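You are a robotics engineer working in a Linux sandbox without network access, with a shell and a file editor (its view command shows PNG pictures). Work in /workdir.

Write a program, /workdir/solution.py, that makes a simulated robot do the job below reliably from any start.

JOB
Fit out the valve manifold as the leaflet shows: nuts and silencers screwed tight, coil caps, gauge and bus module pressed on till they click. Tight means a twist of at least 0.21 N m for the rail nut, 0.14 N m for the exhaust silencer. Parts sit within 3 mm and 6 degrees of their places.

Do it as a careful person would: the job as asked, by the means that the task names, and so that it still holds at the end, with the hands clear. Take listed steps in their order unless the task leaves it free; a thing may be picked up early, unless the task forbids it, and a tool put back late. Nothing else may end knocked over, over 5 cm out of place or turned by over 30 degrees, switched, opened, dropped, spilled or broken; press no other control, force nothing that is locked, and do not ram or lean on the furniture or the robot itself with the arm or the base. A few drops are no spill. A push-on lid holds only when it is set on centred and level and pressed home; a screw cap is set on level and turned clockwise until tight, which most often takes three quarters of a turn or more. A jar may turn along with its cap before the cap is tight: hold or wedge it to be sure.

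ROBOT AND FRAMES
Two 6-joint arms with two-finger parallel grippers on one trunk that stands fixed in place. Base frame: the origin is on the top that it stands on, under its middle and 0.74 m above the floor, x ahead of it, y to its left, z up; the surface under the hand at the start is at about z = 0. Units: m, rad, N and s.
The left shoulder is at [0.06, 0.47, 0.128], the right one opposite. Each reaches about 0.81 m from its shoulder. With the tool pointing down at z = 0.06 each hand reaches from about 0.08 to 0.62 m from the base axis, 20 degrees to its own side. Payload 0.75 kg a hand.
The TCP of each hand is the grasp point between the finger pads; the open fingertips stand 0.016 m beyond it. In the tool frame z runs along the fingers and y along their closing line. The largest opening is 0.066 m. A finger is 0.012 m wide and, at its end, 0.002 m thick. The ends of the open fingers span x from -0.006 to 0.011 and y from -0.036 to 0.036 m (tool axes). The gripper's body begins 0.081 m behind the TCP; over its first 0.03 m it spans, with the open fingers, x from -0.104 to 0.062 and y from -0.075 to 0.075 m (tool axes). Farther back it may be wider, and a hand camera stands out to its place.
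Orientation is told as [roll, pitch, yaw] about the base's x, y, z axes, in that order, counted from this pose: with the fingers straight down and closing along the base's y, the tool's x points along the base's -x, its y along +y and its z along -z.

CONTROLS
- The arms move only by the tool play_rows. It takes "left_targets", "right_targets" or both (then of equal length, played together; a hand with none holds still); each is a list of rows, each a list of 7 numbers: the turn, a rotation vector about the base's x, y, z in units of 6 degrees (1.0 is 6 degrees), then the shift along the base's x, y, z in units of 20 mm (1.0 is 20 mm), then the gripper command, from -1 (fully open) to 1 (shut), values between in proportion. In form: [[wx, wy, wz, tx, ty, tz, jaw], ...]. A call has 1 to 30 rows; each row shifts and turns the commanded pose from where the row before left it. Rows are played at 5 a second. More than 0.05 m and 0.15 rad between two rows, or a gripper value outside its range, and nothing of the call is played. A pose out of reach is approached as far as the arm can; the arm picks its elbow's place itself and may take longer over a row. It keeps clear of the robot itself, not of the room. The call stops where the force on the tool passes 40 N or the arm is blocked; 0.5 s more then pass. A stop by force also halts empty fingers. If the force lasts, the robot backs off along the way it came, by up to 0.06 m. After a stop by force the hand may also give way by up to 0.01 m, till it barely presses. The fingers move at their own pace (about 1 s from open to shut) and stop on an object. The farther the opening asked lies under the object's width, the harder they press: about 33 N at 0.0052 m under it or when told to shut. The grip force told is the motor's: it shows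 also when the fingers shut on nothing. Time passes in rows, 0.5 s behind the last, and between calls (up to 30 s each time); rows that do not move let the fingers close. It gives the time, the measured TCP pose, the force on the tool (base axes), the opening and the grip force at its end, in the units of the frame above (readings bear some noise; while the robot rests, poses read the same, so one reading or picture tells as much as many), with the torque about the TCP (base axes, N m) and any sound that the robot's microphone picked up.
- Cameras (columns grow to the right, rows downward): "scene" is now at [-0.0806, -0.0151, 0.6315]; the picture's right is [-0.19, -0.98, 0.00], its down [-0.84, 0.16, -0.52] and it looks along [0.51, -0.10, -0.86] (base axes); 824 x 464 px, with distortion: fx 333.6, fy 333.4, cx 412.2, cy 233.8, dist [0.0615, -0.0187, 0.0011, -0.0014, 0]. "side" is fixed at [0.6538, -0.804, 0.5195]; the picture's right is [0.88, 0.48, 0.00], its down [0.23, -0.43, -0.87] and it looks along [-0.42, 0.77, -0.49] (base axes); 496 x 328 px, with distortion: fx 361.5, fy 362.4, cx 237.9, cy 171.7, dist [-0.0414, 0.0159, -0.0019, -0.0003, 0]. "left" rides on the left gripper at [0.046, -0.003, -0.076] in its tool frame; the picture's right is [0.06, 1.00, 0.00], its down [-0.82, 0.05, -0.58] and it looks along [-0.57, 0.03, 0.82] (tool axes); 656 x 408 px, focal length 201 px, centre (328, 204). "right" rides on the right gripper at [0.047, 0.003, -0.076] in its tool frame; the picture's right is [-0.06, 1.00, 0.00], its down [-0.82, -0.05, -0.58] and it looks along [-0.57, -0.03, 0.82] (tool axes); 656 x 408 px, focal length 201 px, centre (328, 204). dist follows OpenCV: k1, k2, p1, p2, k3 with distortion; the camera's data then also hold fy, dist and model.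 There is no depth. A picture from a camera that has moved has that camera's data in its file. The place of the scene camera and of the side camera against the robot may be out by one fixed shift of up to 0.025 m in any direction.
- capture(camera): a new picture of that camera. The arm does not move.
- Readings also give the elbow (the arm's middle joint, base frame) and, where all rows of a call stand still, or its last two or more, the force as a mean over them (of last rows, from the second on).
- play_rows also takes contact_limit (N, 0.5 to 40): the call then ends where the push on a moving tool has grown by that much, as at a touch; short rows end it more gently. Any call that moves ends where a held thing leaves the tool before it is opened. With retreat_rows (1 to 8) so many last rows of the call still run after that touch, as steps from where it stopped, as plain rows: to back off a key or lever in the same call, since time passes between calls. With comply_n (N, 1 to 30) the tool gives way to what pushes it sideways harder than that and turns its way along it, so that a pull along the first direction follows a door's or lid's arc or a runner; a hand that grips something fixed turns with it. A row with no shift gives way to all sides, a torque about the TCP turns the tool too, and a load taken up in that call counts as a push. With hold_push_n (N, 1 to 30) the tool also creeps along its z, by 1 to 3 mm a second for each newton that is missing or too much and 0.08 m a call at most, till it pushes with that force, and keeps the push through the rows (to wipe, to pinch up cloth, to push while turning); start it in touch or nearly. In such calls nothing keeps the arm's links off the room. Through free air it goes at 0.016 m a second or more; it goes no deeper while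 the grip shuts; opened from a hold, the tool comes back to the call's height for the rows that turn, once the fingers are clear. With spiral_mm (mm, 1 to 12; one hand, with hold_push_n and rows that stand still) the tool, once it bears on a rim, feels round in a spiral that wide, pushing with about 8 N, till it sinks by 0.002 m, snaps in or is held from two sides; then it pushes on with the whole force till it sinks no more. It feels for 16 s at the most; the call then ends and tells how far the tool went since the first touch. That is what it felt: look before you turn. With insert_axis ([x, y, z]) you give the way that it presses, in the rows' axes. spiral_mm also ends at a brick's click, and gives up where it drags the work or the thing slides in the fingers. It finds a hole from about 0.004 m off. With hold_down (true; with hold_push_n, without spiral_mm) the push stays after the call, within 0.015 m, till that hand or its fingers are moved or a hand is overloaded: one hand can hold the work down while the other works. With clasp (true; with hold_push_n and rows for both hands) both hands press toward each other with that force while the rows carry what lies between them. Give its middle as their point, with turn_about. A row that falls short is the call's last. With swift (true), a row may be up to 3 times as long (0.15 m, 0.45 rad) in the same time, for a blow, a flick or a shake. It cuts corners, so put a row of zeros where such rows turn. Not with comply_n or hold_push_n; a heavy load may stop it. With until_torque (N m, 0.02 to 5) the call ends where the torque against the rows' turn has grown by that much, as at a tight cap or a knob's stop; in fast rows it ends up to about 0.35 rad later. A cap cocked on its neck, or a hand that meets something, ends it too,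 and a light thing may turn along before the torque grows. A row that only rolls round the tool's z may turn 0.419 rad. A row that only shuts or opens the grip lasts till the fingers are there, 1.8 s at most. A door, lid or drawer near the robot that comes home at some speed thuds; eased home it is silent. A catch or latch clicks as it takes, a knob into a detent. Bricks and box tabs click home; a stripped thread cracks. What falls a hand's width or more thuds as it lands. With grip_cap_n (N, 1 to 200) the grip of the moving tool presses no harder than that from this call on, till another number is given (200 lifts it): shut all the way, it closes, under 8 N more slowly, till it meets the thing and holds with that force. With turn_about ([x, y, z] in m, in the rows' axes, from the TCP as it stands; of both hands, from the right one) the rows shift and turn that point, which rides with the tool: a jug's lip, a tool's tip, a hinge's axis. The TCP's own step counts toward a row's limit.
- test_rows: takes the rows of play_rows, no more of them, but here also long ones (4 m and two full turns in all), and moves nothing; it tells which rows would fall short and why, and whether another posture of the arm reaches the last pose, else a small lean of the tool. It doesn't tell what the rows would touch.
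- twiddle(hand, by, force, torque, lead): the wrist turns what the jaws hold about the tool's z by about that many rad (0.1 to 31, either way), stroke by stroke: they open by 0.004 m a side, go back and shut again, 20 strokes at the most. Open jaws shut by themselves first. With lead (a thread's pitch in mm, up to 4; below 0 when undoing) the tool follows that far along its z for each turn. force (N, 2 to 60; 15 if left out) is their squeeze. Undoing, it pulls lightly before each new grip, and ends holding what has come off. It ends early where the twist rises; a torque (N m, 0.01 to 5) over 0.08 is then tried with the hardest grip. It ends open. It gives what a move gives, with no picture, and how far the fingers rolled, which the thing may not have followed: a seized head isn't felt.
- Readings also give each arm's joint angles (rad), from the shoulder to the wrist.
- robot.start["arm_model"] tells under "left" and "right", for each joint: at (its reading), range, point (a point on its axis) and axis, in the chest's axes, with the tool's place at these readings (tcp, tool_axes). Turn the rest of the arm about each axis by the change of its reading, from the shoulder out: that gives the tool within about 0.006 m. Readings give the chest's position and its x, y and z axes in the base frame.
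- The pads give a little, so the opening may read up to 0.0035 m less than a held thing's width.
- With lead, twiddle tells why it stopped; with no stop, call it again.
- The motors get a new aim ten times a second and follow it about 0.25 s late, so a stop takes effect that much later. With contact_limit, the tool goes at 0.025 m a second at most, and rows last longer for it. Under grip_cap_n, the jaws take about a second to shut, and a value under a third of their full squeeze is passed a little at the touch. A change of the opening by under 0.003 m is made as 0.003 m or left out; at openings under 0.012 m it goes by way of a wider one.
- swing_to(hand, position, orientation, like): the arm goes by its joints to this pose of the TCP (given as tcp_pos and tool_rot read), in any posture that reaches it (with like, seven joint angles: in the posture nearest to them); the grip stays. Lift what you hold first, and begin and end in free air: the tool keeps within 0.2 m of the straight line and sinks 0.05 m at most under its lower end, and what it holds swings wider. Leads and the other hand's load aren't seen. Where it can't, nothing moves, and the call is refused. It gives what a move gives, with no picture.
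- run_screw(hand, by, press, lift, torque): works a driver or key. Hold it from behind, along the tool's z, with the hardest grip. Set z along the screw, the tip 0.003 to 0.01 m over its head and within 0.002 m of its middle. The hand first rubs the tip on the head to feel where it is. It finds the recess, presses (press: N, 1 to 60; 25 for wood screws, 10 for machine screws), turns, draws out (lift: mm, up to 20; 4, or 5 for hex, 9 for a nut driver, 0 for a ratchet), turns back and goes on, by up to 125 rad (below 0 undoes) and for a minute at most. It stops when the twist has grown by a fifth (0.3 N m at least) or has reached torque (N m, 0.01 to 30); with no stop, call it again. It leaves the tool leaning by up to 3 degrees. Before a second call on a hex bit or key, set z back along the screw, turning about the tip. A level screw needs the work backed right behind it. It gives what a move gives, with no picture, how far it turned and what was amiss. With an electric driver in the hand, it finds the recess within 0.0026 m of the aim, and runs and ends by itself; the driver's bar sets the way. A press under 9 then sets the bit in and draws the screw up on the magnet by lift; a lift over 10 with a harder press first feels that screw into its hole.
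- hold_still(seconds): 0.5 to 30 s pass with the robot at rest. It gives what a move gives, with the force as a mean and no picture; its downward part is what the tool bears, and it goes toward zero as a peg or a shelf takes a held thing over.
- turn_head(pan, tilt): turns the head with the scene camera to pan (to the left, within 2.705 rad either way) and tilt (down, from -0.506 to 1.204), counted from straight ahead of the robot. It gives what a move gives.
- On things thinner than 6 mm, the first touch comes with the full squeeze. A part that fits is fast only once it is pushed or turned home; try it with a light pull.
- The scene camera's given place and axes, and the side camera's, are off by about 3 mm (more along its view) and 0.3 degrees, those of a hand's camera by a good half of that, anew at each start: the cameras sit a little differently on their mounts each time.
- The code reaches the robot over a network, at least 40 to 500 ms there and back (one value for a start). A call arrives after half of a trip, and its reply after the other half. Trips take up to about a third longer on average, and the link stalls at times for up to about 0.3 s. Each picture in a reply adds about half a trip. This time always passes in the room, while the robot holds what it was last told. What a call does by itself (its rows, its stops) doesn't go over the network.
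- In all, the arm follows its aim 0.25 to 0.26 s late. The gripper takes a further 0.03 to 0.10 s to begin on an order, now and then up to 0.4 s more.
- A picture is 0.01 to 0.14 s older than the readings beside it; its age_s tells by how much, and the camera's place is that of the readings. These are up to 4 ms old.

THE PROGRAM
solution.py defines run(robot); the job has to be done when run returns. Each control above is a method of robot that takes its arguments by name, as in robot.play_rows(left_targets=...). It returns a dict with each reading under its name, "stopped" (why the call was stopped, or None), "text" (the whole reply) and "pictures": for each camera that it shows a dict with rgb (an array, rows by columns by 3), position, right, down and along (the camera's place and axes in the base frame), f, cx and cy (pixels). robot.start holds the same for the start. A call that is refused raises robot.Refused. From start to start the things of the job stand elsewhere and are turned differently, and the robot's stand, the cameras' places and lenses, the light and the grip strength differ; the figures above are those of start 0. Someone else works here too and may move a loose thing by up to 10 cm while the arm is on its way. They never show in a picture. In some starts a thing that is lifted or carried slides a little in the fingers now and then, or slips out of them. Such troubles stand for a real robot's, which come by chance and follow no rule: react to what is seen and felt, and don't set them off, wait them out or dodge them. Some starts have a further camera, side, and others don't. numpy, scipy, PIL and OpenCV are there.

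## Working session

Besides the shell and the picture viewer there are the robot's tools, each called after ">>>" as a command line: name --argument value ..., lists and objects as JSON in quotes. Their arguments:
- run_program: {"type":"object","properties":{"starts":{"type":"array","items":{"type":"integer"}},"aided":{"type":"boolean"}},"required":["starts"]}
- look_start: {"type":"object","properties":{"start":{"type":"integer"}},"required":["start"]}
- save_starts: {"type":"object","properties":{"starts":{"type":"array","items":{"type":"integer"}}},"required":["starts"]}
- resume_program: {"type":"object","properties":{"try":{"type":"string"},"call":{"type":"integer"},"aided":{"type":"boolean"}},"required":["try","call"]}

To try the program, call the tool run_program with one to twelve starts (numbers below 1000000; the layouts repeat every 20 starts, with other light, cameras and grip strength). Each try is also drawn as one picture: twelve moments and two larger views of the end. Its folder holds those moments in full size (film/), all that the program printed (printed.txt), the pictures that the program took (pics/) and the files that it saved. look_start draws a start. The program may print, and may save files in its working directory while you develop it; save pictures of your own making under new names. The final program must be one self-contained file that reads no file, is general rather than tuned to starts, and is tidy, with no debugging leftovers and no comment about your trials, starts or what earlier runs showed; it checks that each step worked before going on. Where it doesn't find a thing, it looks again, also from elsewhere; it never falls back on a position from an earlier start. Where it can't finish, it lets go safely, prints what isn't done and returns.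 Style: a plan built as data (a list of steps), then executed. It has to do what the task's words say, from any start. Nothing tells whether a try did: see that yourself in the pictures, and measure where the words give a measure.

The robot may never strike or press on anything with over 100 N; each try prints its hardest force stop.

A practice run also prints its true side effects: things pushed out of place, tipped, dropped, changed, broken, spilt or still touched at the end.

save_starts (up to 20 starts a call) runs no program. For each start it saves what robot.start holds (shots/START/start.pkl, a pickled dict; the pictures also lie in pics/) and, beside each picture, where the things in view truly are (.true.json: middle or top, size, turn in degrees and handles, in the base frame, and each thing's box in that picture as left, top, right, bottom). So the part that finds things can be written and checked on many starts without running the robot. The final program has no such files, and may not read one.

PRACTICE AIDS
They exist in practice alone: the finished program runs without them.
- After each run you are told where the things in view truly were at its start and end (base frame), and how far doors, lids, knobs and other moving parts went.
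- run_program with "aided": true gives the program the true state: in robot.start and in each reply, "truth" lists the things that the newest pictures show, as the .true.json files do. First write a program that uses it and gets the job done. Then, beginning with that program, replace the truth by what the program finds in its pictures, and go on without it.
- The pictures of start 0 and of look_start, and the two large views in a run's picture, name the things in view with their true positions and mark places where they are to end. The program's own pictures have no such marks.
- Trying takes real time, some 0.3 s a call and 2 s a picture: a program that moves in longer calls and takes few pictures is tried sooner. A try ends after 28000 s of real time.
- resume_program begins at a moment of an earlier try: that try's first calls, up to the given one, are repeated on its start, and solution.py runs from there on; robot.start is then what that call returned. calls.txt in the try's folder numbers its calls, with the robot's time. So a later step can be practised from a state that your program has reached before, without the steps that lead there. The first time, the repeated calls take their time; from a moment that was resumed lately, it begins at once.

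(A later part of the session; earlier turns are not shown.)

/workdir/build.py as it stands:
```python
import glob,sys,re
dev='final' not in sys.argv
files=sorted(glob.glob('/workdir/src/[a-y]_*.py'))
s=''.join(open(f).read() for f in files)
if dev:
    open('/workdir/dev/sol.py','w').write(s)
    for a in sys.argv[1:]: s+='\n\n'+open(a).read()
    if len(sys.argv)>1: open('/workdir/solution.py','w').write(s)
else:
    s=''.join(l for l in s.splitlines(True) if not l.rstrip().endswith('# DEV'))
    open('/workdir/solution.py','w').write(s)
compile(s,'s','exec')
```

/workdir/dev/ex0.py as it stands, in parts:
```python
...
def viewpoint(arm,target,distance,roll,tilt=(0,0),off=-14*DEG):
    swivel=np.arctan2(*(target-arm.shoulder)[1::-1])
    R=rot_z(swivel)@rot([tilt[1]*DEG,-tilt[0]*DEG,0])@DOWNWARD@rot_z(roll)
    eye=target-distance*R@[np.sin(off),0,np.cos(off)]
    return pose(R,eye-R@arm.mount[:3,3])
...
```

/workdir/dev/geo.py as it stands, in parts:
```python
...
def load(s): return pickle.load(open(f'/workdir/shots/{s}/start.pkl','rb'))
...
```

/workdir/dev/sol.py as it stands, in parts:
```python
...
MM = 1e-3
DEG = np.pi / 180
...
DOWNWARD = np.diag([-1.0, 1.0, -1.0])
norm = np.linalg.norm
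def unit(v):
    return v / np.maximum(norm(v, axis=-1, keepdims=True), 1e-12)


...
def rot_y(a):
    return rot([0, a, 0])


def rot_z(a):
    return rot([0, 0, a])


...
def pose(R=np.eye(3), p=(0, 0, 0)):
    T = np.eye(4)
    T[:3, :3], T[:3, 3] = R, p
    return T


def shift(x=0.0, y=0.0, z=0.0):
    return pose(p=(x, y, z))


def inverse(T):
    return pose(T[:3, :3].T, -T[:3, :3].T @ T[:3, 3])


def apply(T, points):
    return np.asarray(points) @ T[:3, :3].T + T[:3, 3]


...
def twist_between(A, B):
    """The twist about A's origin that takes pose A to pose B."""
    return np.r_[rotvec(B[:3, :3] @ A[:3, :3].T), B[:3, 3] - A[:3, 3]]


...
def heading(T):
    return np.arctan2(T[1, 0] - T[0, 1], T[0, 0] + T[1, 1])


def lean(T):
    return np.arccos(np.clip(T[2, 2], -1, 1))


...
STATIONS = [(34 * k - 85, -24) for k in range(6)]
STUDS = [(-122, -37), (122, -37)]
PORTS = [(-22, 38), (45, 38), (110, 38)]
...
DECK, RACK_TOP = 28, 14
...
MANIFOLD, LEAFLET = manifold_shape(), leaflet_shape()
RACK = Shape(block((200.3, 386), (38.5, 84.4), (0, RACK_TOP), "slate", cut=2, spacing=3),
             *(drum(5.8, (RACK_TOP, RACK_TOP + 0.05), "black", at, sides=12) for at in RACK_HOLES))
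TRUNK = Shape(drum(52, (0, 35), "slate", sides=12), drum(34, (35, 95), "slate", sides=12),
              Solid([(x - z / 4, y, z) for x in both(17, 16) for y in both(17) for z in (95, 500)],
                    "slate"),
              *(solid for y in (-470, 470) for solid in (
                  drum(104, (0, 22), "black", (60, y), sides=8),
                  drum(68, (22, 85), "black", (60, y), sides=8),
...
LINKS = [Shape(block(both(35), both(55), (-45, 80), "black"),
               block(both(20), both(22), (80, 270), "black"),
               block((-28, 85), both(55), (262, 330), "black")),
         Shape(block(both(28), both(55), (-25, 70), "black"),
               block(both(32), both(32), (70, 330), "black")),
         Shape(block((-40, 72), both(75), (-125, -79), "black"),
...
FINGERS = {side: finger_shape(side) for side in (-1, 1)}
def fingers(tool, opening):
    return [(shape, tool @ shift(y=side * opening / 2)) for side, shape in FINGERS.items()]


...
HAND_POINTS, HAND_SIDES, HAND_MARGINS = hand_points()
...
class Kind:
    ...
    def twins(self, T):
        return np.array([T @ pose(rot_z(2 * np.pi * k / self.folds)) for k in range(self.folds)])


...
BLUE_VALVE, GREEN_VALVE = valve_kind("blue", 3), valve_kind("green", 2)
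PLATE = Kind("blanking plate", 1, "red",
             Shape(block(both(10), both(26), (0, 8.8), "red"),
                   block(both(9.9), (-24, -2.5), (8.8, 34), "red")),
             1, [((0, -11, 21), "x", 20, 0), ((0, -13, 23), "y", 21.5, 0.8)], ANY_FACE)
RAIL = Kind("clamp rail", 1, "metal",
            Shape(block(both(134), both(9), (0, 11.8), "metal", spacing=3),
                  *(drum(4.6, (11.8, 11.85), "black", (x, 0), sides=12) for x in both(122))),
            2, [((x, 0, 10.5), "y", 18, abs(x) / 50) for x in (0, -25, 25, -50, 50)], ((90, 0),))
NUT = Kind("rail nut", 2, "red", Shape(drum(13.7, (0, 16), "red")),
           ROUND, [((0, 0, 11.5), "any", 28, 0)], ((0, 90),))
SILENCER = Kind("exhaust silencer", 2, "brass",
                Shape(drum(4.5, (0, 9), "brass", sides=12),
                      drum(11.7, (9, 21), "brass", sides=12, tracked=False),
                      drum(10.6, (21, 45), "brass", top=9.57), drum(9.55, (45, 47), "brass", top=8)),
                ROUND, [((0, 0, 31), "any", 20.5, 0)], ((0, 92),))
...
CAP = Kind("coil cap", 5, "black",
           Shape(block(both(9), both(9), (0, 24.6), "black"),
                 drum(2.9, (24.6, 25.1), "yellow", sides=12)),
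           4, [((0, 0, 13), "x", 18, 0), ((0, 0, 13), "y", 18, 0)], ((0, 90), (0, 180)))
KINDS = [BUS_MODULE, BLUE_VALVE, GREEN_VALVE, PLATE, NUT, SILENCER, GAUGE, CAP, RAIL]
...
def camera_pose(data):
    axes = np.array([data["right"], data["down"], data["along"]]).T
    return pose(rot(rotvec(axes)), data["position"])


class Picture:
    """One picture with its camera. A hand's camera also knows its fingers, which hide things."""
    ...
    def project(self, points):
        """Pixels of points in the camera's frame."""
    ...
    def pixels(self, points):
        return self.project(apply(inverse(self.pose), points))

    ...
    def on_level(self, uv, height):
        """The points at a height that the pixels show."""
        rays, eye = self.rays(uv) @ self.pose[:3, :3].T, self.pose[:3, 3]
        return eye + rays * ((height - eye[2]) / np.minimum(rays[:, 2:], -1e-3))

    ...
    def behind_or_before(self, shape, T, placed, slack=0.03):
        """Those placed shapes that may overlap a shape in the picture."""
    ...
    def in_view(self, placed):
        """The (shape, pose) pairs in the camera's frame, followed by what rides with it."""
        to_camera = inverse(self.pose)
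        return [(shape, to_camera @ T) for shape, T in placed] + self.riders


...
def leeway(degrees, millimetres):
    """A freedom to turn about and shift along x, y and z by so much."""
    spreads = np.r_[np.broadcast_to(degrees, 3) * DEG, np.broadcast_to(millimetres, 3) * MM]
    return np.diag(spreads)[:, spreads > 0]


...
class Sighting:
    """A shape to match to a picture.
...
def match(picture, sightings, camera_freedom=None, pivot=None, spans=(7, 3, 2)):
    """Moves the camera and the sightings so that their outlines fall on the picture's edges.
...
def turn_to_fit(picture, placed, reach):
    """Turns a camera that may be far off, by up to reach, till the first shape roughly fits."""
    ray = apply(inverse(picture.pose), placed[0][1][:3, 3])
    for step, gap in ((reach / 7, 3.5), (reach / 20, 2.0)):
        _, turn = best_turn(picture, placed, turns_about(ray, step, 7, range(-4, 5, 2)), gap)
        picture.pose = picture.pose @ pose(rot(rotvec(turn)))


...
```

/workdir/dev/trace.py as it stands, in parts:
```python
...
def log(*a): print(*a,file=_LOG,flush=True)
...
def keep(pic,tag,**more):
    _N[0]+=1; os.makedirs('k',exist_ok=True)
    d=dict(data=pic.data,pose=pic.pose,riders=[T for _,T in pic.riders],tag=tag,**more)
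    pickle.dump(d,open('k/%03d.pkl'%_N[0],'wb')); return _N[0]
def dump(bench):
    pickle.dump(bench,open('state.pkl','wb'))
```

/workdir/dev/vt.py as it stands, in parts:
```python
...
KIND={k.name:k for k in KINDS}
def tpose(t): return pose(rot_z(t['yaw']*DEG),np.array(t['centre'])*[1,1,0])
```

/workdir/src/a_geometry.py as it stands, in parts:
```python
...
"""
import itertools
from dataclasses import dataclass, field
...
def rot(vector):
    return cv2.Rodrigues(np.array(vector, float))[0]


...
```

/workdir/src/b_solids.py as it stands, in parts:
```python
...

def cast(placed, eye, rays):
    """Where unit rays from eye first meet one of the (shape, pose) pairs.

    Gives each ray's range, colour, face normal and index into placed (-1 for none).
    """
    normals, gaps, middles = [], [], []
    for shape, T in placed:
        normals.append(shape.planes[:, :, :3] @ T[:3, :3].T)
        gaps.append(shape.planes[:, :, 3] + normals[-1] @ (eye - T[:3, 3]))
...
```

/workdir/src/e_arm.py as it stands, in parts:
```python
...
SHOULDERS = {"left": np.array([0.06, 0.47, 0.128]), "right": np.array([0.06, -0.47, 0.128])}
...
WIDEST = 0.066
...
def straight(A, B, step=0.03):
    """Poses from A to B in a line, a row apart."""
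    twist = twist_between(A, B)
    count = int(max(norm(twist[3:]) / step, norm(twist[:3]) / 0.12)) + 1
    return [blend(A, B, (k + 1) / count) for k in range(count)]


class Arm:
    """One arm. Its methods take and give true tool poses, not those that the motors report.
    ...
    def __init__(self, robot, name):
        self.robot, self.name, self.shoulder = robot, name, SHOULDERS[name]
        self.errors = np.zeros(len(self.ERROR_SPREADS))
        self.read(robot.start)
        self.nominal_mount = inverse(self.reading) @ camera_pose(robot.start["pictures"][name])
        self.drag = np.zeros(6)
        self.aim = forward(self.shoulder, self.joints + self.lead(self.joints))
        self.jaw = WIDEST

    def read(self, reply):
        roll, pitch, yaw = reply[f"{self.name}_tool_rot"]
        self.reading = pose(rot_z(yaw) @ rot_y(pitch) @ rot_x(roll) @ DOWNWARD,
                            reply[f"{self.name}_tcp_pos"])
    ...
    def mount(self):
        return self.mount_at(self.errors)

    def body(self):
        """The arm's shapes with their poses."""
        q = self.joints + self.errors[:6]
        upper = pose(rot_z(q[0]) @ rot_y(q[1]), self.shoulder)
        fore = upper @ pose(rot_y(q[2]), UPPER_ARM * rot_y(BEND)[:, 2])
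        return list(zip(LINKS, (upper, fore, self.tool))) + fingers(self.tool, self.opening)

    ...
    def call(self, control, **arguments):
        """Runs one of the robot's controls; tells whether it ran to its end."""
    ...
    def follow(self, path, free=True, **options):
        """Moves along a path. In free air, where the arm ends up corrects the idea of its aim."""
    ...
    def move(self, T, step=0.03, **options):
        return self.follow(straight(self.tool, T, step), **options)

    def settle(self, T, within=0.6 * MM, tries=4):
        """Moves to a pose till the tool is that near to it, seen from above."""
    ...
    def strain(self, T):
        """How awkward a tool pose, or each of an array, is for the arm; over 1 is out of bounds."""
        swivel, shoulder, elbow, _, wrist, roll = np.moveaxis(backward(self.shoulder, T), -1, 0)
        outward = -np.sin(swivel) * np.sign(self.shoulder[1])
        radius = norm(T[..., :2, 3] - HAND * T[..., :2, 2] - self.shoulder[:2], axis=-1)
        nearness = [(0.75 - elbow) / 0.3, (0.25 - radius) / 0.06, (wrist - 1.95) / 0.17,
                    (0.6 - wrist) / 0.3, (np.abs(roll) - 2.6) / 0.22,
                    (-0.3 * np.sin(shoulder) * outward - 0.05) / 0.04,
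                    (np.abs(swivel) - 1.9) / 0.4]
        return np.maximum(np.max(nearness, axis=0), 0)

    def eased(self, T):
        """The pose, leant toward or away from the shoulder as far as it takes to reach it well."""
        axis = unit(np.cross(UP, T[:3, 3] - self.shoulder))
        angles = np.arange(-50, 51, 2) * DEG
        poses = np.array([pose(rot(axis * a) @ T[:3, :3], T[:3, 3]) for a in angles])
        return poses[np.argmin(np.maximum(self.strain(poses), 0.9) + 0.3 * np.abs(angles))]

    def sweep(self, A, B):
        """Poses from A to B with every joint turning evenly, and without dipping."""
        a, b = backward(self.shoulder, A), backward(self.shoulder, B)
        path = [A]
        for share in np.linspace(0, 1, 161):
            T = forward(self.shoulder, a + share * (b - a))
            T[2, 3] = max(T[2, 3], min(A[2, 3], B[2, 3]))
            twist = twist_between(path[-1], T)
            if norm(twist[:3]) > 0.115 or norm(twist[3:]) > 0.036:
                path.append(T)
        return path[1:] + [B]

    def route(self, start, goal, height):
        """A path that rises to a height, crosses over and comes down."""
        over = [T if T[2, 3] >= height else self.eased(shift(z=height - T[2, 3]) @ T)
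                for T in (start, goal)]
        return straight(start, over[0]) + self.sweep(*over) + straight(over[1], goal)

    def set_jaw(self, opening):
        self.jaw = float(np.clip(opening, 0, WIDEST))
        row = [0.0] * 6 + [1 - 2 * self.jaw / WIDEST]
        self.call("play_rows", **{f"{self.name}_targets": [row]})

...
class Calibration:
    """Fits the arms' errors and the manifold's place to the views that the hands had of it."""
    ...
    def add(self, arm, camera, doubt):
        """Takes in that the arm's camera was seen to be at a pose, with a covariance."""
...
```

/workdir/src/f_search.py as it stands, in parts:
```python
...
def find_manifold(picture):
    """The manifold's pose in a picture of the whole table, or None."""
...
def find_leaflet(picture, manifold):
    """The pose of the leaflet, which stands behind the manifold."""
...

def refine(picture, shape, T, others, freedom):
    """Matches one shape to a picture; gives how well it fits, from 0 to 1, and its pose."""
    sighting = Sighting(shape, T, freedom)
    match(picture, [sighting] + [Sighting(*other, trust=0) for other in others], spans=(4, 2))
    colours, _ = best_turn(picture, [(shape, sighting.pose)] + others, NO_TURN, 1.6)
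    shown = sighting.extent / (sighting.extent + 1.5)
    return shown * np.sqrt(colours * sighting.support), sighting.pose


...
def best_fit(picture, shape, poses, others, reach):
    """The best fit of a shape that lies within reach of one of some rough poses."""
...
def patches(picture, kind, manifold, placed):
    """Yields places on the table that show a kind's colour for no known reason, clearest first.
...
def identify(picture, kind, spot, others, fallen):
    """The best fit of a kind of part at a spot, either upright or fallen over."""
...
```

```bash
cd /workdir; cat > src/g_bench.py <<'EOF'


# ----------------------------------------------------------------------------------- the bench

class Trouble(Exception):
    """Something didn't work out; the text says what."""


@dataclass(eq=False)
class Part:
    kind: Kind
    pose: np.ndarray
    seen_from: float = 1.0
    fitted: bool = False

    @property
    def middle(self):
        return apply(self.pose, self.kind.shape.middle)


class Bench:
    """What is known of the things on the table, kept up to date from the pictures."""

    CLOSE = 0.24
    SURE, LIKELY = 0.78, 0.56

    def __init__(self, arms, manifold, leaflet):
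        self.arms = arms
        self.calibration = Calibration(arms, manifold)
        self.leaflet = inverse(manifold) @ leaflet
        self.parts = []
        self.ruled_out = []

    @property
    def manifold(self):
        return self.calibration.manifold

    def lying(self):
        return [part for part in self.parts if all(part is not arm.load for arm in self.arms)]

    def loose(self, kind=None):
        return [part for part in self.lying() if not part.fitted and kind in (None, part.kind)]

    def placed(self, but=None):
        """Everything that stands on the table, as (shape, pose) pairs."""
        return ([(MANIFOLD, self.manifold), (RACK, self.manifold),
                 (LEAFLET, self.manifold @ self.leaflet), (TRUNK, np.eye(4))]
                + [(part.kind.shape, part.pose) for part in self.lying() if part is not but])

    def look(self, arm):
        """A picture from a hand, which also tells where the hand is and how it holds its load."""
        picture = arm.picture()
        if arm.load:
            self.find_load(arm, picture)
            picture.riders.append((arm.load.kind.shape, inverse(arm.mount) @ arm.hold))
        self.find_hand(arm, picture)
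        keep(picture, self, arm)  # DEV
        return picture

    def find_hand(self, arm, picture):
        """Improves the calibration if the picture shows enough of the manifold."""
        if norm(arm.tool[:2, 3] - self.manifold[:2, 3]) > 0.27:
            return
        freedom, pivot = self.calibration.freedom(arm), arm.tool[:3, 3]
        spread = norm(freedom[:3], 2) + norm(freedom[3:], 2) / 0.2
        if spread > 2 * DEG:
            turn_to_fit(picture, self.placed()[:1], min(1.2 * spread, 14 * DEG))
        sightings = [Sighting(*pair, trust=pair[0] is MANIFOLD) for pair in self.placed()]
        match(picture, sightings, freedom, pivot, spans=(9, 5) if spread > 2 * DEG else (5,))
        pivot = (picture.pose @ inverse(arm.nominal_mount))[:3, 3]
        doubt = match(picture, sightings, leeway(2, 6), pivot, spans=(3, 2))
        tw = twist_between(arm.tool, picture.pose @ inverse(arm.mount))  # DEV
        log('  hand sup %.2f ext %.0f' % (sightings[0].support, sightings[0].extent), 'innov', tw[:3] / DEG, tw[3:] / MM, 'sd', np.sqrt(np.diag(doubt))[3:] / MM * 10)  # DEV
        if sightings[0].support > 0.8 and sightings[0].extent > 150:
            before = self.manifold
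            self.calibration.add(arm, picture.pose, doubt)
            for part in self.parts:
                part.pose = self.manifold @ inverse(before) @ part.pose
        picture.pose = arm.tool @ arm.mount

    def find_load(self, arm, picture):
        """Finds how the part sits in the fingers."""
        shape, tool = arm.load.kind.shape, arm.tool
        axes = np.kron(np.eye(2), tool[:3, :3])
        others = picture.behind_or_before(shape, tool @ arm.hold, self.placed())
        sighting = Sighting(shape, tool @ arm.hold, axes @ leeway((1, 3, 1), (1.5, 0.5, 1)), trust=0.3)
        match(picture, [sighting] + [Sighting(*other, trust=0) for other in others])
        tw = twist_between(arm.hold, inverse(tool) @ sighting.pose)  # DEV
        log('  load sup %.2f ext %.0f' % (sighting.support, sighting.extent), 'change', tw[:3] / DEG, tw[3:] / MM)  # DEV
        if sighting.support > 0.6:
            arm.hold = inverse(tool) @ sighting.pose

    def overview(self, data):
        """A picture from a fixed camera, with the camera's place corrected by the manifold."""
        picture = Picture(data)
        turn_to_fit(picture, self.placed()[:1], 2.5 * DEG)
        middle = picture.pixels(self.manifold[:3, 3])
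        picture.pose = camera_pose(data)
        picture.pose[:3, 3] += self.manifold[:3, 3] - picture.on_level(middle, self.manifold[2, 3])[0]
        bodies = [pair for arm in self.arms for pair in arm.body()]
        sightings = [Sighting(*pair, trust=pair[0] is MANIFOLD) for pair in self.placed() + bodies]
        match(picture, sightings, leeway(0.3, 10), spans=(4, 2))
        picture.riders = picture.in_view(bodies)
        keep(picture, self, None)  # DEV
        return picture

    def survey(self, picture, within=2.0):
        """Checks the loose parts that a picture shows from near enough, and seeks missing ones."""
        eye = picture.pose[:3, 3]
        for part in sorted(self.loose(), key=lambda part: norm(part.middle - eye)):
            if norm(part.middle - eye) < within:
                self.check(picture, part)
        for kind in KINDS:
            if self.missing(kind):
                self.seek(picture, kind, within)

    def missing(self, kind):
        return kind.count - sum(part.kind is kind for part in self.parts)

    def check(self, picture, part):
        """Corrects the pose of a loose part, or forgets the part if it isn't there."""
        shape, distance = part.kind.shape, norm(part.middle - picture.pose[:3, 3])
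        others = picture.behind_or_before(shape, part.pose, self.placed(but=part), 0.06)
        if exposure(picture, shape, part.pose, others) < 0.6:
            return
        score, T = best_fit(picture, shape, [part.pose], others, 0.012)
        if score < (self.SURE if distance < self.CLOSE else self.LIKELY):
            spot = pose(rot_z(heading(part.pose)), [*part.middle[:2], self.manifold[2, 3]])
            score, T = max((score, T), self.recognise(picture, part.kind, spot, others),
                           key=lambda fit: fit[0])
        log('  check', part.kind.name, '%.2f d=%.2f' % (score, distance), T[:3, 3] / MM, 'moved', (T[:3, 3] - part.pose[:3, 3]) / MM, 'lean %.0f' % (lean(T) / DEG))  # DEV
        if score > self.LIKELY:
            if distance < max(self.CLOSE, part.seen_from):
                part.pose, part.seen_from = T, distance
        elif distance < self.CLOSE or score < 0.35:
            self.parts.remove(part)
            self.ruled_out.append(part)

    def recognise(self, picture, kind, spot, others):
        upright = identify(picture, kind, spot, others, fallen=False)
        if upright[0] > self.SURE:
            return upright
        fallen = identify(picture, kind, spot, others, fallen=True)
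        return fallen if fallen[0] > upright[0] + 0.06 else upright

    def seek(self, picture, kind, within):
        """Adds the likeliest parts of a kind that a picture shows."""
        eye, placed, fits = picture.pose[:3, 3], self.placed(), []
        for spot in patches(picture, kind, self.manifold, placed):
            distance = norm(spot[:3, 3] - eye)
            taken = [T[:3, 3] for score, T in fits if score > 0.65]
            if distance > self.CLOSE:
                taken += [part.middle for part in self.ruled_out if part.kind is kind]
            if distance < within and all(norm(spot[:2, 3] - p[:2]) > kind.shape.radius for p in taken):
                fits.append(self.recognise(picture, kind, spot, placed))
            if sum(score > self.SURE for score, _ in fits) >= self.missing(kind):
                break
        for score, T in sorted(fits, key=lambda fit: -fit[0]):
            part = Part(kind, T, norm(T[:3, 3] - eye))
            if score > self.LIKELY and self.missing(kind) and gap_to(part.middle[None], self.placed()) > 4 * MM:
                self.parts.append(part)
                log('  found', kind.name, '%.2f' % score, T[:3, 3] / MM, 'lean %.0f' % (lean(T) / DEG))  # DEV
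EOF
cat > src/h_grasp.py <<'EOF'


# -------------------------------------------------------------------------------------- grasps

@dataclass
class Grasp:
    """How an arm takes a part and how it leaves it: the tool's poses and the jaw's openings."""
    arm: Arm
    width: float
    pick: np.ndarray
    pick_opening: float
    goal: np.ndarray
    drop_opening: float
    cost: float


def holds(kind, pitches):
    """The tool's poses in a part's frame that grip it, with the width and the dislike of each."""
    tools, widths, dislikes = [], [], []
    for (place, axis, width, dislike), flip, pitch, depth in itertools.product(
            kind.grips, (0, 180), pitches, (8, 12)):
        R = rot_z((flip + 90 * (axis != "y")) * DEG) @ DOWNWARD @ rot_y(pitch * DEG)
        tools.append(pose(R, (place - depth * R[:, 2]) * MM))
        widths.append(width * MM)
        dislikes.append(dislike + 0.25 * (depth - 8))
    return np.array(tools), np.array(widths), np.array(dislikes)


def hand_gap(tool, opening, placed):
    """How near the gripper comes to the table or to any of the placed shapes."""
    points = apply(tool, HAND_POINTS + HAND_SIDES * opening)
    return min(gap_to(points, placed, HAND_MARGINS), (points[:, 2] - HAND_MARGINS).min())


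def room_to_open(tool, width, placed, spares):
    """The widest opening for which the fingers have room, and a cost for having little."""
    for spare, least, cost in spares:
        opening = min(width + 2 * spare * MM, WIDEST)
        if min(hand_gap(tool, each, placed) for each in (opening, width)) > least * MM:
            return opening, cost
    return None, np.inf


PICK_SPARES = ((9, 2.0, 0), (6, 1.5, 0.4), (3.5, 1, 1.2), (2.5, -1, 6))
DROP_SPARES = ((5, 2.0, 0), (3.5, 1, 0.2), (2.5, 0, 1))
ANY_PITCH, UPRIGHT = (*range(-180, 180, 15), -38, -8, 8, 38, -52, 52), (0,)


def awkwardness(arm, tools):
    """A cost for each of an array of tool poses; infinite where the arm can't work so."""
    strain, slant = arm.strain(tools), np.arccos(np.clip(-tools[..., 2, 2], -1, 1))
    usable = (strain < 1) & (slant < 62 * DEG) & (np.abs(tools[..., 2, 1]) < 0.5)
    cost = strain ** 2 + slant + slant ** 2 + 8 * np.abs(tools[..., 2, 1])
    return np.where(usable, cost, np.inf)


def best_grasp(arms, kind, start, goals, placed, pitches=ANY_PITCH):
    """The easiest way to take a part from its pose to one of some goal poses, or None."""
    tools, widths, dislikes = holds(kind, pitches)
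    turns = kind.twins(np.eye(4))
    picks = start @ turns[:, None] @ tools
    drops = goals[:, None, None] @ turns[:, None] @ tools
    best = None
    for arm in arms:
        travel = 0.1 * norm(picks[..., :3, :] - arm.tool[:3], axis=(-2, -1))
        costs = dislikes + travel + awkwardness(arm, picks) + 1.5 * awkwardness(arm, drops)
        known = {}
        for flat in np.argsort(costs, axis=None):
            goal, turn, hold = index = np.unravel_index(flat, costs.shape)
            if costs[index] >= (best.cost if best else np.inf):
                break
            cost, openings = costs[index], []
            for tool, spares in ((picks[turn, hold], PICK_SPARES), (drops[index], DROP_SPARES)):
                key = (tool.round(4) + 0.0).tobytes()
                if key not in known and cost < np.inf:
                    known[key] = room_to_open(tool, widths[hold], placed, spares)
                opening, extra = known.get(key, (None, np.inf))
                cost, openings = cost + extra, openings + [opening]
            if cost < (best.cost if best else np.inf):
                best = Grasp(arm, widths[hold], picks[turn, hold], openings[0], goals[goal],
                             openings[1], cost)
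    return best
EOF
python - <<'EOF'
import re
p='/workdir/src/b_solids.py'; s=open(p).read()
s=s.replace('''def cast(placed''','''def gap_to(points, placed, margins=0.0, enough=0.05):
    """How near any of the points comes to any of the (shape, pose) pairs, up to enough."""
    gap, margins = enough, np.broadcast_to(margins, len(points))
    for shape, T in placed:
        local = (points - T[:3, 3]) @ T[:3, :3]
        outside = np.maximum(shape.low - local, local - shape.high).max(1)
        near = outside - margins < gap
        if near.any():
            gap = min(gap, (shape.distance(local[near]) - margins[near]).min())
    return gap


def cast(placed''')
open(p,'w').write(s)
p='/workdir/src/f_search.py'; s=open(p).read()
s=s.replace('''def refine(picture''','''def exposure(picture, shape, T, others):
    """The share of a shape that lies in the picture with nothing before it."""
    points = apply(inverse(picture.pose) @ T, shape.edges[::4, 0])
    ranges = cast(picture.in_view(others + [(shape, T)]), np.zeros(3), unit(points))
    free = (ranges[3] == len(others)) | (ranges[0] > norm(points, axis=1) - MM)
    return np.mean(free & picture.holds(picture.project(points)) & (points[:, 2] > 0.02))


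def refine(picture''')
open(p,'w').write(s)
p='/workdir/src/e_arm.py'; s=open(p).read()
s=s.replace('''        self.jaw = WIDEST

''','''        self.jaw = WIDEST
        self.load, self.hold = None, None
        self.elbow_room = 0.09

''')
s=s.replace("(-0.3 * np.sin(shoulder) * outward - 0.05) / 0.04","1 + (-0.3 * np.sin(shoulder) * outward - self.elbow_room) / 0.04")
open(p,'w').write(s)
EOF
python build.py; cat > dev/t15.py <<'EOF'
from vt import *
def seat(xy,z): return shift(xy[0]*MM,xy[1]*MM,z*MM)
goals={BLUE_VALVE:[seat(STATIONS[k],DECK) for k in (0,2,5)],GREEN_VALVE:[seat(STATIONS[k],DECK) for k in (1,4)],PLATE:[seat(STATIONS[3],DECK)],RAIL:[seat((0,-37),DECK+34)],NUT:[seat(s,DECK+46) for s in STUDS],SILENCER:[seat(p,DECK-9) for p in PORTS[1:]],CAP:[seat((STATIONS[k][0],-9),DECK+30) for k in (0,1,2,4,5)]}
for s in range(20):
    R=type('R',(),{});R.start=pickle.load(open(f'../shots/{s}/start.pkl','rb'));pic=Picture(R.start['pictures']['scene'])
    try: M,L=pickle.load(open(f'ml{s}.pkl','rb'))
    except: M=find_manifold(pic);L=find_leaflet(pic,M);pickle.dump((M,L),open(f'ml{s}.pkl','wb'))
    tr=json.load(open(f'../shots/{s}/pics/000_scene.true.json'))['things']
    arms=[Arm(R,h) for h in SHOULDERS];arms[0].elbow_room=M[1,3]+.17;arms[1].elbow_room=.2;b=Bench(arms,M,L);b.parts=[Part(KIND[t['name']],tpose(t)) for t in tr if t['name'] in KIND]
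    out=f'{s} M{M[:2,3]}';t0=time.time()
    for k,gs in goals.items():
        out+=' |'+k.name[:3]
        for g in gs:
            r=[(best_grasp(arms,k,p.pose,k.twins(M@g),b.placed(p),UPRIGHT if k in(NUT,SILENCER) else ANY_PITCH),p) for p in b.loose(k)]
            if not r: out+=' ?';continue
            gr,p=min(r,key=lambda x:x[0].cost if x[0] else 99)
            out+=' X' if not gr else ' %s%.1f/%.0f'%(gr.arm.name[0],gr.cost,180-lean(gr.pick)/DEG)
            p.pose=M@g;p.fitted=True
    print(out,'%.0fs'%(time.time()-t0),flush=True)
EOF
cd dev; export OMP_NUM_THREADS=1 OPENBLAS_NUM_THREADS=1; python t15.py
```

```text
0 M[ 0.34 -0.1 ] |blu l0.9/8 l1.7/15 r3.0/30 |gre r0.9/0 r1.0/0 |bla l6.5/45 |cla X |rai l0.0/0 X |exh r0.0/0 r0.1/0 |coi l0.3/0 r0.7/8 r0.9/8 r1.5/15 r2.5/30 4s
1 M[ 0.34 -0.01] |blu l1.0/0 l0.0/0 l3.2/30 |gre l0.9/0 l1.4/8 |bla l0.9/0 |cla l2.9/0 |rai X X |exh r0.0/0 r0.6/0 |coi r2.9/15 r0.7/8 r0.2/0 r0.4/0 r1.6/0 5s
2 M[ 0.29 -0.04] |blu l0.8/8 l0.1/0 l2.3/15 |gre l0.9/0 l2.3/15 |bla l1.0/0 |cla r0.6/0 |rai l0.0/0 r0.0/0 |exh r0.0/0 X |coi r0.0/0 r0.3/0 r0.4/0 r0.2/0 r0.6/0 2s
3 M[ 0.28 -0.  ] |blu l0.8/0 l0.0/0 r0.9/0 |gre l1.1/0 l1.2/0 |bla l1.0/0 |cla l0.6/0 |rai l0.0/0 X |exh r0.0/0 r0.5/0 |coi l1.2/15 r0.2/0 r0.3/0 r1.3/8 r1.9/8 5s
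4 M[ 0.35 -0.  ] |blu l0.8/0 l0.1/0 l1.7/15 |gre l0.8/0 l1.4/8 |bla l1.0/0 |cla r2.4/0 |rai l0.0/0 X |exh r0.0/0 X |coi l0.3/0 r1.0/8 r0.3/0 r0.1/0 r0.4/0 3s
5 M[0.29 0.09] |blu l0.9/0 l0.1/0 l1.7/0 |gre l0.9/0 l0.9/0 |bla l1.3/0 |cla l1.1/0 |rai l0.0/0 l0.0/0 |exh l0.0/0 r0.0/0 |coi l2.4/30 l3.0/30 r2.9/15 r0.0/0 r0.3/0 4s
6 M[0.35 0.05] |blu l0.8/8 l0.1/0 l1.2/0 |gre l1.3/0 l1.4/0 |bla l1.5/8 |cla r8.2/0 |rai l0.0/0 X |exh l0.1/0 r0.0/0 |coi l0.5/0 l1.7/0 r1.8/15 r0.1/0 r0.6/0 5s
7 M[ 0.34 -0.01] |blu l0.8/0 l0.6/8 l4.8/38 |gre l0.9/0 l1.4/8 |bla l1.1/0 |cla l0.9/0 |rai l0.0/0 X |exh r0.0/0 X |coi l2.5/30 r0.6/8 r0.3/0 r0.1/0 r3.3/15 5s
8 M[ 0.35 -0.11] |blu r0.9/0 l1.7/15 X |gre r0.9/0 X |bla l4.4/30 |cla r1.9/0 |rai l0.0/0 X |exh r0.0/0 r0.9/0 |coi r0.0/0 r0.3/0 r0.7/8 r2.2/30 X 5s
9 M[0.33 0.11] |blu l0.8/0 l0.2/0 l1.1/8 |gre l0.9/0 l1.0/0 |bla l0.9/0 |cla r2.2/15 |rai l0.0/0 l0.0/0 |exh l0.0/0 r0.0/0 |coi l0.1/0 l0.3/0 l0.9/8 r0.9/8 r0.3/0 2s
10 M[ 0.3 -0. ] |blu l0.8/8 l0.1/0 l2.2/15 |gre l0.8/0 l1.2/0 |bla l0.9/0 |cla l0.6/0 |rai l0.0/0 X |exh r0.0/0 r0.0/0 |coi r1.9/8 r0.3/0 r0.7/0 r0.7/8 r4.7/30 6s
11 M[ 0.34 -0.09] |blu l0.9/8 l1.4/15 r2.6/15 |gre r0.9/0 X |bla l2.0/15 |cla r0.6/0 |rai l0.0/0 X |exh r0.0/0 X |coi r0.1/0 r0.4/0 r0.5/0 r0.6/8 r1.4/15 2s
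12 M[0.29 0.01] |blu l0.8/8 l0.2/0 l1.6/8 |gre l1.0/0 l1.0/0 |bla l1.1/0 |cla l1.1/0 |rai l0.0/0 X |exh r0.1/0 r0.7/0 |coi l0.7/8 r0.6/0 r0.3/0 r0.1/0 r0.5/0 2s
13 M[0.28 0.01] |blu l1.1/8 l0.1/0 l2.3/0 |gre l0.8/0 l1.1/0 |bla l1.9/8 |cla r0.6/0 |rai l0.2/0 X |exh r0.0/0 r1.0/0 |coi r1.9/8 r0.3/0 r0.2/0 r0.4/0 r2.0/15 3s
14 M[0.34 0.  ] |blu l0.9/0 l0.0/0 l1.7/15 |gre l0.8/0 X |bla l0.8/0 |cla l0.7/0 |rai l0.0/0 X |exh r0.0/0 r0.0/0 |coi r3.0/15 r1.1/15 r0.3/0 r0.1/0 r1.1/8 3s
15 M[ 0.34 -0.11] |blu l0.9/0 l1.8/15 X |gre l1.7/8 X |bla l4.0/30 |cla r1.1/0 |rai l0.0/0 X |exh r0.0/0 r0.0/0 |coi r0.1/0 r0.5/0 r0.5/0 r0.5/0 r2.1/15 2s
16 M[0.23 0.04] |blu l0.8/0 l0.1/0 l1.0/8 |gre l1.0/0 l2.4/8 |bla l0.8/0 |cla r0.9/0 |rai l0.4/0 X |exh r0.0/0 X |coi l0.3/0 l0.7/8 r0.3/0 r0.3/0 r2.5/0 5s
17 M[ 0.29 -0.06] |blu l0.9/0 l0.0/0 r2.3/30 |gre l1.1/0 l2.3/15 |bla r1.1/0 |cla l0.6/0 |rai l0.0/0 X |exh r0.0/0 r0.0/0 |coi r0.0/0 r0.3/0 r0.9/8 r1.8/15 r4.5/30 6s
18 M[0.35 0.01] |blu l0.9/8 l0.1/0 l1.7/15 |gre l0.8/0 l1.4/0 |bla l1.8/8 |cla r1.4/0 |rai l0.0/0 X |exh r0.0/0 X |coi l0.2/0 r1.3/15 r0.3/0 r1.0/8 r7.2/0 6s
19 M[ 0.24 -0.01] |blu l0.8/0 l0.1/0 l3.1/30 |gre l0.8/0 l1.2/0 |bla l1.1/0 |cla l0.6/0 |rai l0.0/0 r1.1/0 |exh r0.2/0 X |coi r0.4/0 r0.7/0 r0.7/0 r1.5/15 r2.1/15 5s
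```

```bash
cd /workdir; cat > src/i_handling.py <<'EOF'


# ------------------------------------------------------------------------------------ handling

def raised(T, height):
    return shift(z=height) @ T


class Handler:
    """Moves the arms about the bench: to look, to pick parts up and to bring them somewhere."""

    HEADROOM = 0.108
    # Views of the manifold for the calibration: (mm along it, distance, roll, tilt out, tilt aside).
    VIEWS = ((80, 0.24, -55, 5, 0), (70, 0.19, -140, 10, 0), (90, 0.19, -40, 0, 20),
             (50, 0.19, 40, 25, 0), (80, 0.19, 125, 10, -15))

    def __init__(self, robot):
        self.robot = robot
        self.arms = [Arm(robot, name) for name in SHOULDERS]
        self.bench = None

    def get_bearings(self):
        """Finds the manifold, calibrates both arms against it and surveys the table."""
        for arm in self.arms:
            arm.follow(arm.route(arm.tool, self.parking(arm), 0.2))
        data = self.robot.capture(camera="scene")["pictures"]["scene"]
        manifold = find_manifold(Picture(data))
        if manifold is None:
            raise Trouble("the manifold is not in sight")
        self.bench = Bench(self.arms, manifold, find_leaflet(Picture(data), manifold))
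        for arm in self.arms:
            arm.elbow_room = 0.17 + manifold[1, 3] * np.sign(arm.shoulder[1])
            self.calibrate(arm)
        picture = self.bench.overview(self.robot.capture(camera="scene")["pictures"]["scene"])
        self.bench.leaflet = inverse(self.bench.manifold) @ find_leaflet(picture, self.bench.manifold)
        self.bench.survey(picture)

    def calibrate(self, arm):
        side = np.sign(arm.shoulder[1])
        for along, distance, roll, *tilt in self.VIEWS:
            target = apply(self.bench.manifold, [-side * along * MM, 0, DECK * MM])
            T = arm.viewpoint(target, distance, side * roll * DEG, np.array(tilt) * DEG)
            self.travel(arm, arm.eased(raised(T, max(0.125 - T[2, 3], 0))))
            self.bench.look(arm)
        self.park(arm)

    @staticmethod
    def parking(arm):
        return pose(DOWNWARD, arm.shoulder * [1, 0.95, 0] + [0.3, 0, 0.25])

    def park(self, arm):
        if norm(arm.tool[:3, 3] - self.parking(arm)[:3, 3]) > 0.05:
            self.travel(arm, self.parking(arm))

    def travel(self, arm, goal):
        """Takes a hand, with its load, over everything on the table to a pose."""
        for other in self.arms:
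            if other is not arm and norm(goal - self.parking(arm)) > 0:
                self.park(other)
        start, placed = arm.tool, self.bench.placed()
        load = apply(arm.hold, arm.load.kind.shape.corners) if arm.load else HAND_POINTS[:6]
        height = self.HEADROOM + max(-(load @ T[2, :3]).min() for T in (start, goal))

        def gap(path):
            return min(min(hand_gap(T, arm.jaw, placed), gap_to(apply(T, load), placed)) for T in path)

        wanted = min(12 * MM, gap([start, goal]) - 2 * MM)
        ways = [arm.route(start, goal, height + extra, inset)
                for extra in (0, 0.08) for inset in (0, 0.12)]
        if norm(twist_between(start, goal) / np.repeat([1.0, 0.05], 3)) < 1:
            ways.insert(0, arm.sweep(start, goal))
        way = next((way for way in ways if gap(way) > wanted), None) or max(ways, key=gap)
        if not arm.follow(way):
            raise Trouble(f"the {arm.name} arm was stopped on its way")

    def approach(self, part, goals, pitches):
        """Brings a hand over a part and has a close look; gives the part and its grasp."""
        bench, kind = self.bench, part.kind
        for _ in range(5):
            grasp = best_grasp(self.arms, kind, part.pose, goals, bench.placed(but=part), pitches)
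            if grasp is None:
                raise Trouble(f"the {kind.name} can't be gripped where it is")
            arm = grasp.arm
            over = arm.eased(raised(grasp.pick, max(0.04, 0.075 - grasp.pick[2, 3])))
            miss = twist_between(arm.tool, over)
            if part.seen_from < bench.CLOSE and norm(miss[3:]) < 0.015 and norm(miss[:3]) < 0.3:
                return part, grasp
            arm.jaw = grasp.pick_opening
            self.travel(arm, over)
            bench.survey(bench.look(arm), within=0.22)
            if part not in bench.parts:
                raise Trouble(f"the {kind.name} is not where it was")
        raise Trouble(f"the {kind.name} can't be made out")

    def pick(self, part, goals, pitches):
        """Picks a part up so that it can be brought to one of some poses; gives the grasp."""
        part, grasp = self.approach(part, goals, pitches)
        arm, over = grasp.arm, grasp.arm.tool
        if abs(arm.jaw - grasp.pick_opening) > MM:
            arm.set_jaw(grasp.pick_opening)
        above = raised(grasp.pick, min(0.03, over[2, 3] - grasp.pick[2, 3]))
        arm.follow(straight(over, above) + straight(above, grasp.pick, 0.01))
        arm.settle(grasp.pick, 0.8 * MM, tries=2)
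        hold = inverse(arm.tool) @ part.pose
        log('  pick miss', twist_between(grasp.pick, arm.tool)[3:] / MM, 'cost %.1f' % grasp.cost)  # DEV
        arm.set_jaw(0)
        if abs(arm.opening + 1.5 * MM - grasp.width) > 4 * MM:
            arm.set_jaw(grasp.pick_opening)
            arm.move(over)
            part.seen_from = 1.0
            raise Trouble(f"the fingers missed the {part.kind.name}")
        planned = inverse(grasp.pick) @ part.pose
        arm.load, arm.hold = part, shift(*(hold - planned)[:3, 3] * [1, 0, 1]) @ planned
        return grasp

    def bring(self, arm, goal, height):
        """Brings the load to hover at a height over its goal pose."""
        self.travel(arm, raised(goal, height + 5 * MM) @ inverse(arm.hold))
        for _ in range(2):
            seat = inverse(self.bench.manifold) @ goal
            self.bench.look(arm)
            goal = self.bench.manifold @ seat
            arm.settle(raised(goal, height) @ inverse(arm.hold))
        return goal

    def let_go(self, arm, opening, rise=0.045):
        """Opens the fingers and lifts them off the load."""
        part, part.pose = arm.load, arm.tool @ arm.hold
        arm.set_jaw(opening)
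        arm.load = None
        arm.move(arm.eased(raised(arm.tool, rise)), 0.015)
        return part
EOF
python - <<'EOF'
p='/workdir/src/e_arm.py'; s=open(p).read()
s=s.replace('''    def sweep(self, A, B):
        """Poses from A to B with every joint turning evenly, and without dipping."""''','''    def viewpoint(self, target, distance, roll, tilt=(0, 0)):
        """A tool pose from which the camera sees a target clear of the fingers."""
        swivel = np.arctan2(*(target - self.shoulder)[1::-1])
        R = rot_z(swivel) @ rot([tilt[1], -tilt[0], 0]) @ DOWNWARD @ rot_z(roll)
        return pose(R, target - R @ (distance * rot_y(-14 * DEG)[:, 2] + self.mount[:3, 3]))

    def sweep(self, A, B, inset=0.0):
        """Poses from A to B with every joint turning evenly, drawn in by inset, and not dipping."""''')
s=s.replace('''            T[2, 3] = max(T[2, 3], min(A''','''            T[:2, 3] -= inset * np.sin(np.pi * share) * unit(T[:2, 3] - self.shoulder[:2])
            T[2, 3] = max(T[2, 3], min(A''')
s=s.replace("def route(self, start, goal, height):","def route(self, start, goal, height, inset=0.0):").replace("self.sweep(*over) +","self.sweep(*over, inset) +")
open(p,'w').write(s)
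EOF
cat > dev/trace.py <<'EOF'
import pickle,time,os
np.set_printoptions(precision=1,suppress=True,linewidth=200)
_LOG=open('log.txt','w'); _N=[0]; _T={}
def log(*a): print(*a,file=_LOG,flush=True)
_STD=('_tcp_pos','_tool_rot','_contact_force','_ft_torque','_opening','_finger_force','_joint angles','_elbow','chest','head pan','clock','joints allow')
def trace(arm,control,args):
    r=arm.reply; extra=[l for l in r['text'].splitlines() if not any(k in l.split(':')[0] for k in _STD)]
    a={k:(len(v) if k.endswith('targets') else v) for k,v in args.items()}
    log('%.1f'%r['clock'],arm.name[0],control if control!='play_rows' else '',*[f'{k}={v}' if not k.endswith('targets') else f'n{v}' for k,v in a.items()],'tool',arm.tool[:3,3]*1e3,'F',arm.force.round(),'Mz %.2f'%r[arm.name+'_ft_torque'][2],'op %.1f/%.0f'%(arm.opening*1e3,r[arm.name+'_finger_force']),*extra)
def keep(pic,bench,arm):
    _N[0]+=1; os.makedirs('k',exist_ok=True)
    names={id(k.shape):k.name for k in KINDS}|{id(s):'L%d'%i for i,s in enumerate(LINKS)}|{id(s):'F%d'%i for i,s in FINGERS.items()}
    d=dict(data=pic.data,pose=pic.pose,riders=[(names[id(s)],T) for s,T in pic.riders],manifold=bench.manifold,leaflet=bench.leaflet,parts=[(p.kind.name,p.pose,p.fitted,p.seen_from) for p in bench.lying()],truth=_T.get('truth'))
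    if arm: d|=dict(tool=arm.tool,opening=arm.opening,load=arm.load and arm.load.kind.name,hold=arm.hold,arm=arm.name)
    pickle.dump(d,open('k/%03d.pkl'%_N[0],'wb')); log('  pic',_N[0],'cpu %.0f'%time.process_time()); return _N[0]
class Spy:
    def __init__(s,r): s.r=r
    def __getattr__(s,k): return getattr(s.r,k)
    def capture(s,**k):
        o=s.r.capture(**k); _T['truth']=o.get('truth'); return o
def truth_near(name,p):
    c=[t for t in _T.get('truth') or [] if t['name']==name]
    if not c: return None
    t=min(c,key=lambda t:norm(np.array(t['centre'])-p)); return t['centre'],t['yaw'],t['tilt'],t.get('foot_top_z')
def off(T,G):
    tw=twist_between(G,T); return 'r%s t%s'%(G[:3,:3].T@tw[:3]/DEG,G[:3,:3].T@tw[3:]/MM)
EOF
cat > dev/ex2.py <<'EOF'
def seat_at(xy,z): return shift(xy[0]*MM,xy[1]*MM,z*MM)
def run(robot):
    robot=Spy(robot); h=Handler(robot); h.get_bearings(); b=h.bench
    for n,kind in enumerate((BLUE_VALVE,GREEN_VALVE,BLUE_VALVE,PLATE)):
        seat=seat_at(STATIONS[n],DECK)
        log('=====',kind.name)
        r=[(best_grasp(h.arms,kind,p.pose,kind.twins(b.manifold@seat),b.placed(p)),p) for p in b.loose(kind)]
        gr,part=min(r,key=lambda x:x[0].cost if x[0] else 99)
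        try: g=h.pick(part,kind.twins(b.manifold@seat),ANY_PITCH)
        except Trouble as e: log('TROUBLE',e); continue
        arm=g.arm
        G=h.bring(arm,g.goal,0.012); log('  hover',off(arm.tool@arm.hold,G),truth_near(kind.name,arm.tool[:3,3]))
        arm.move(raised(G,-0.004)@inverse(arm.hold),0.004,free=False); log('  down',off(arm.tool@arm.hold,G))
        b.look(arm); G=b.manifold@seat;log('  down',off(arm.tool@arm.hold,G),truth_near(kind.name,arm.tool[:3,3]))
        still=[[0.]*6+[1.]]*3
        if n%2==0: arm.call('play_rows',**{arm.name+'_targets':still},hold_push_n=10,spiral_mm=3,insert_axis=[0,0,-1])
        else: arm.move(raised(G,-0.02)@inverse(arm.hold),0.004,free=False)
        log('  press',off(arm.tool@arm.hold,G))
        b.look(arm); G=b.manifold@seat;log('  press',off(arm.tool@arm.hold,G),truth_near(kind.name,arm.tool[:3,3]))
        if n%2==0: arm.aim=arm.reading
        else: arm.move(arm.tool,free=False)
        h.let_go(arm,g.drop_opening); part.fitted=True
        pic=b.look(arm);G=b.manifold@seat
        sc,T=refine(pic,kind.shape,G,b.placed(part),leeway(3,3)); part.pose=T
        log('  placed %.2f'%sc,off(T,G),truth_near(kind.name,G[:3,3]),G[:3,3]/MM)
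    for arm in h.arms: h.park(arm)
EOF
sed -i 's/^import itertools$/import os; os.environ["OMP_NUM_THREADS"] = os.environ["OPENBLAS_NUM_THREADS"] = "1"  # DEV\nimport itertools/' src/a_geometry.py
python build.py dev/trace.py dev/ex2.py
```

```text
(no output)
```

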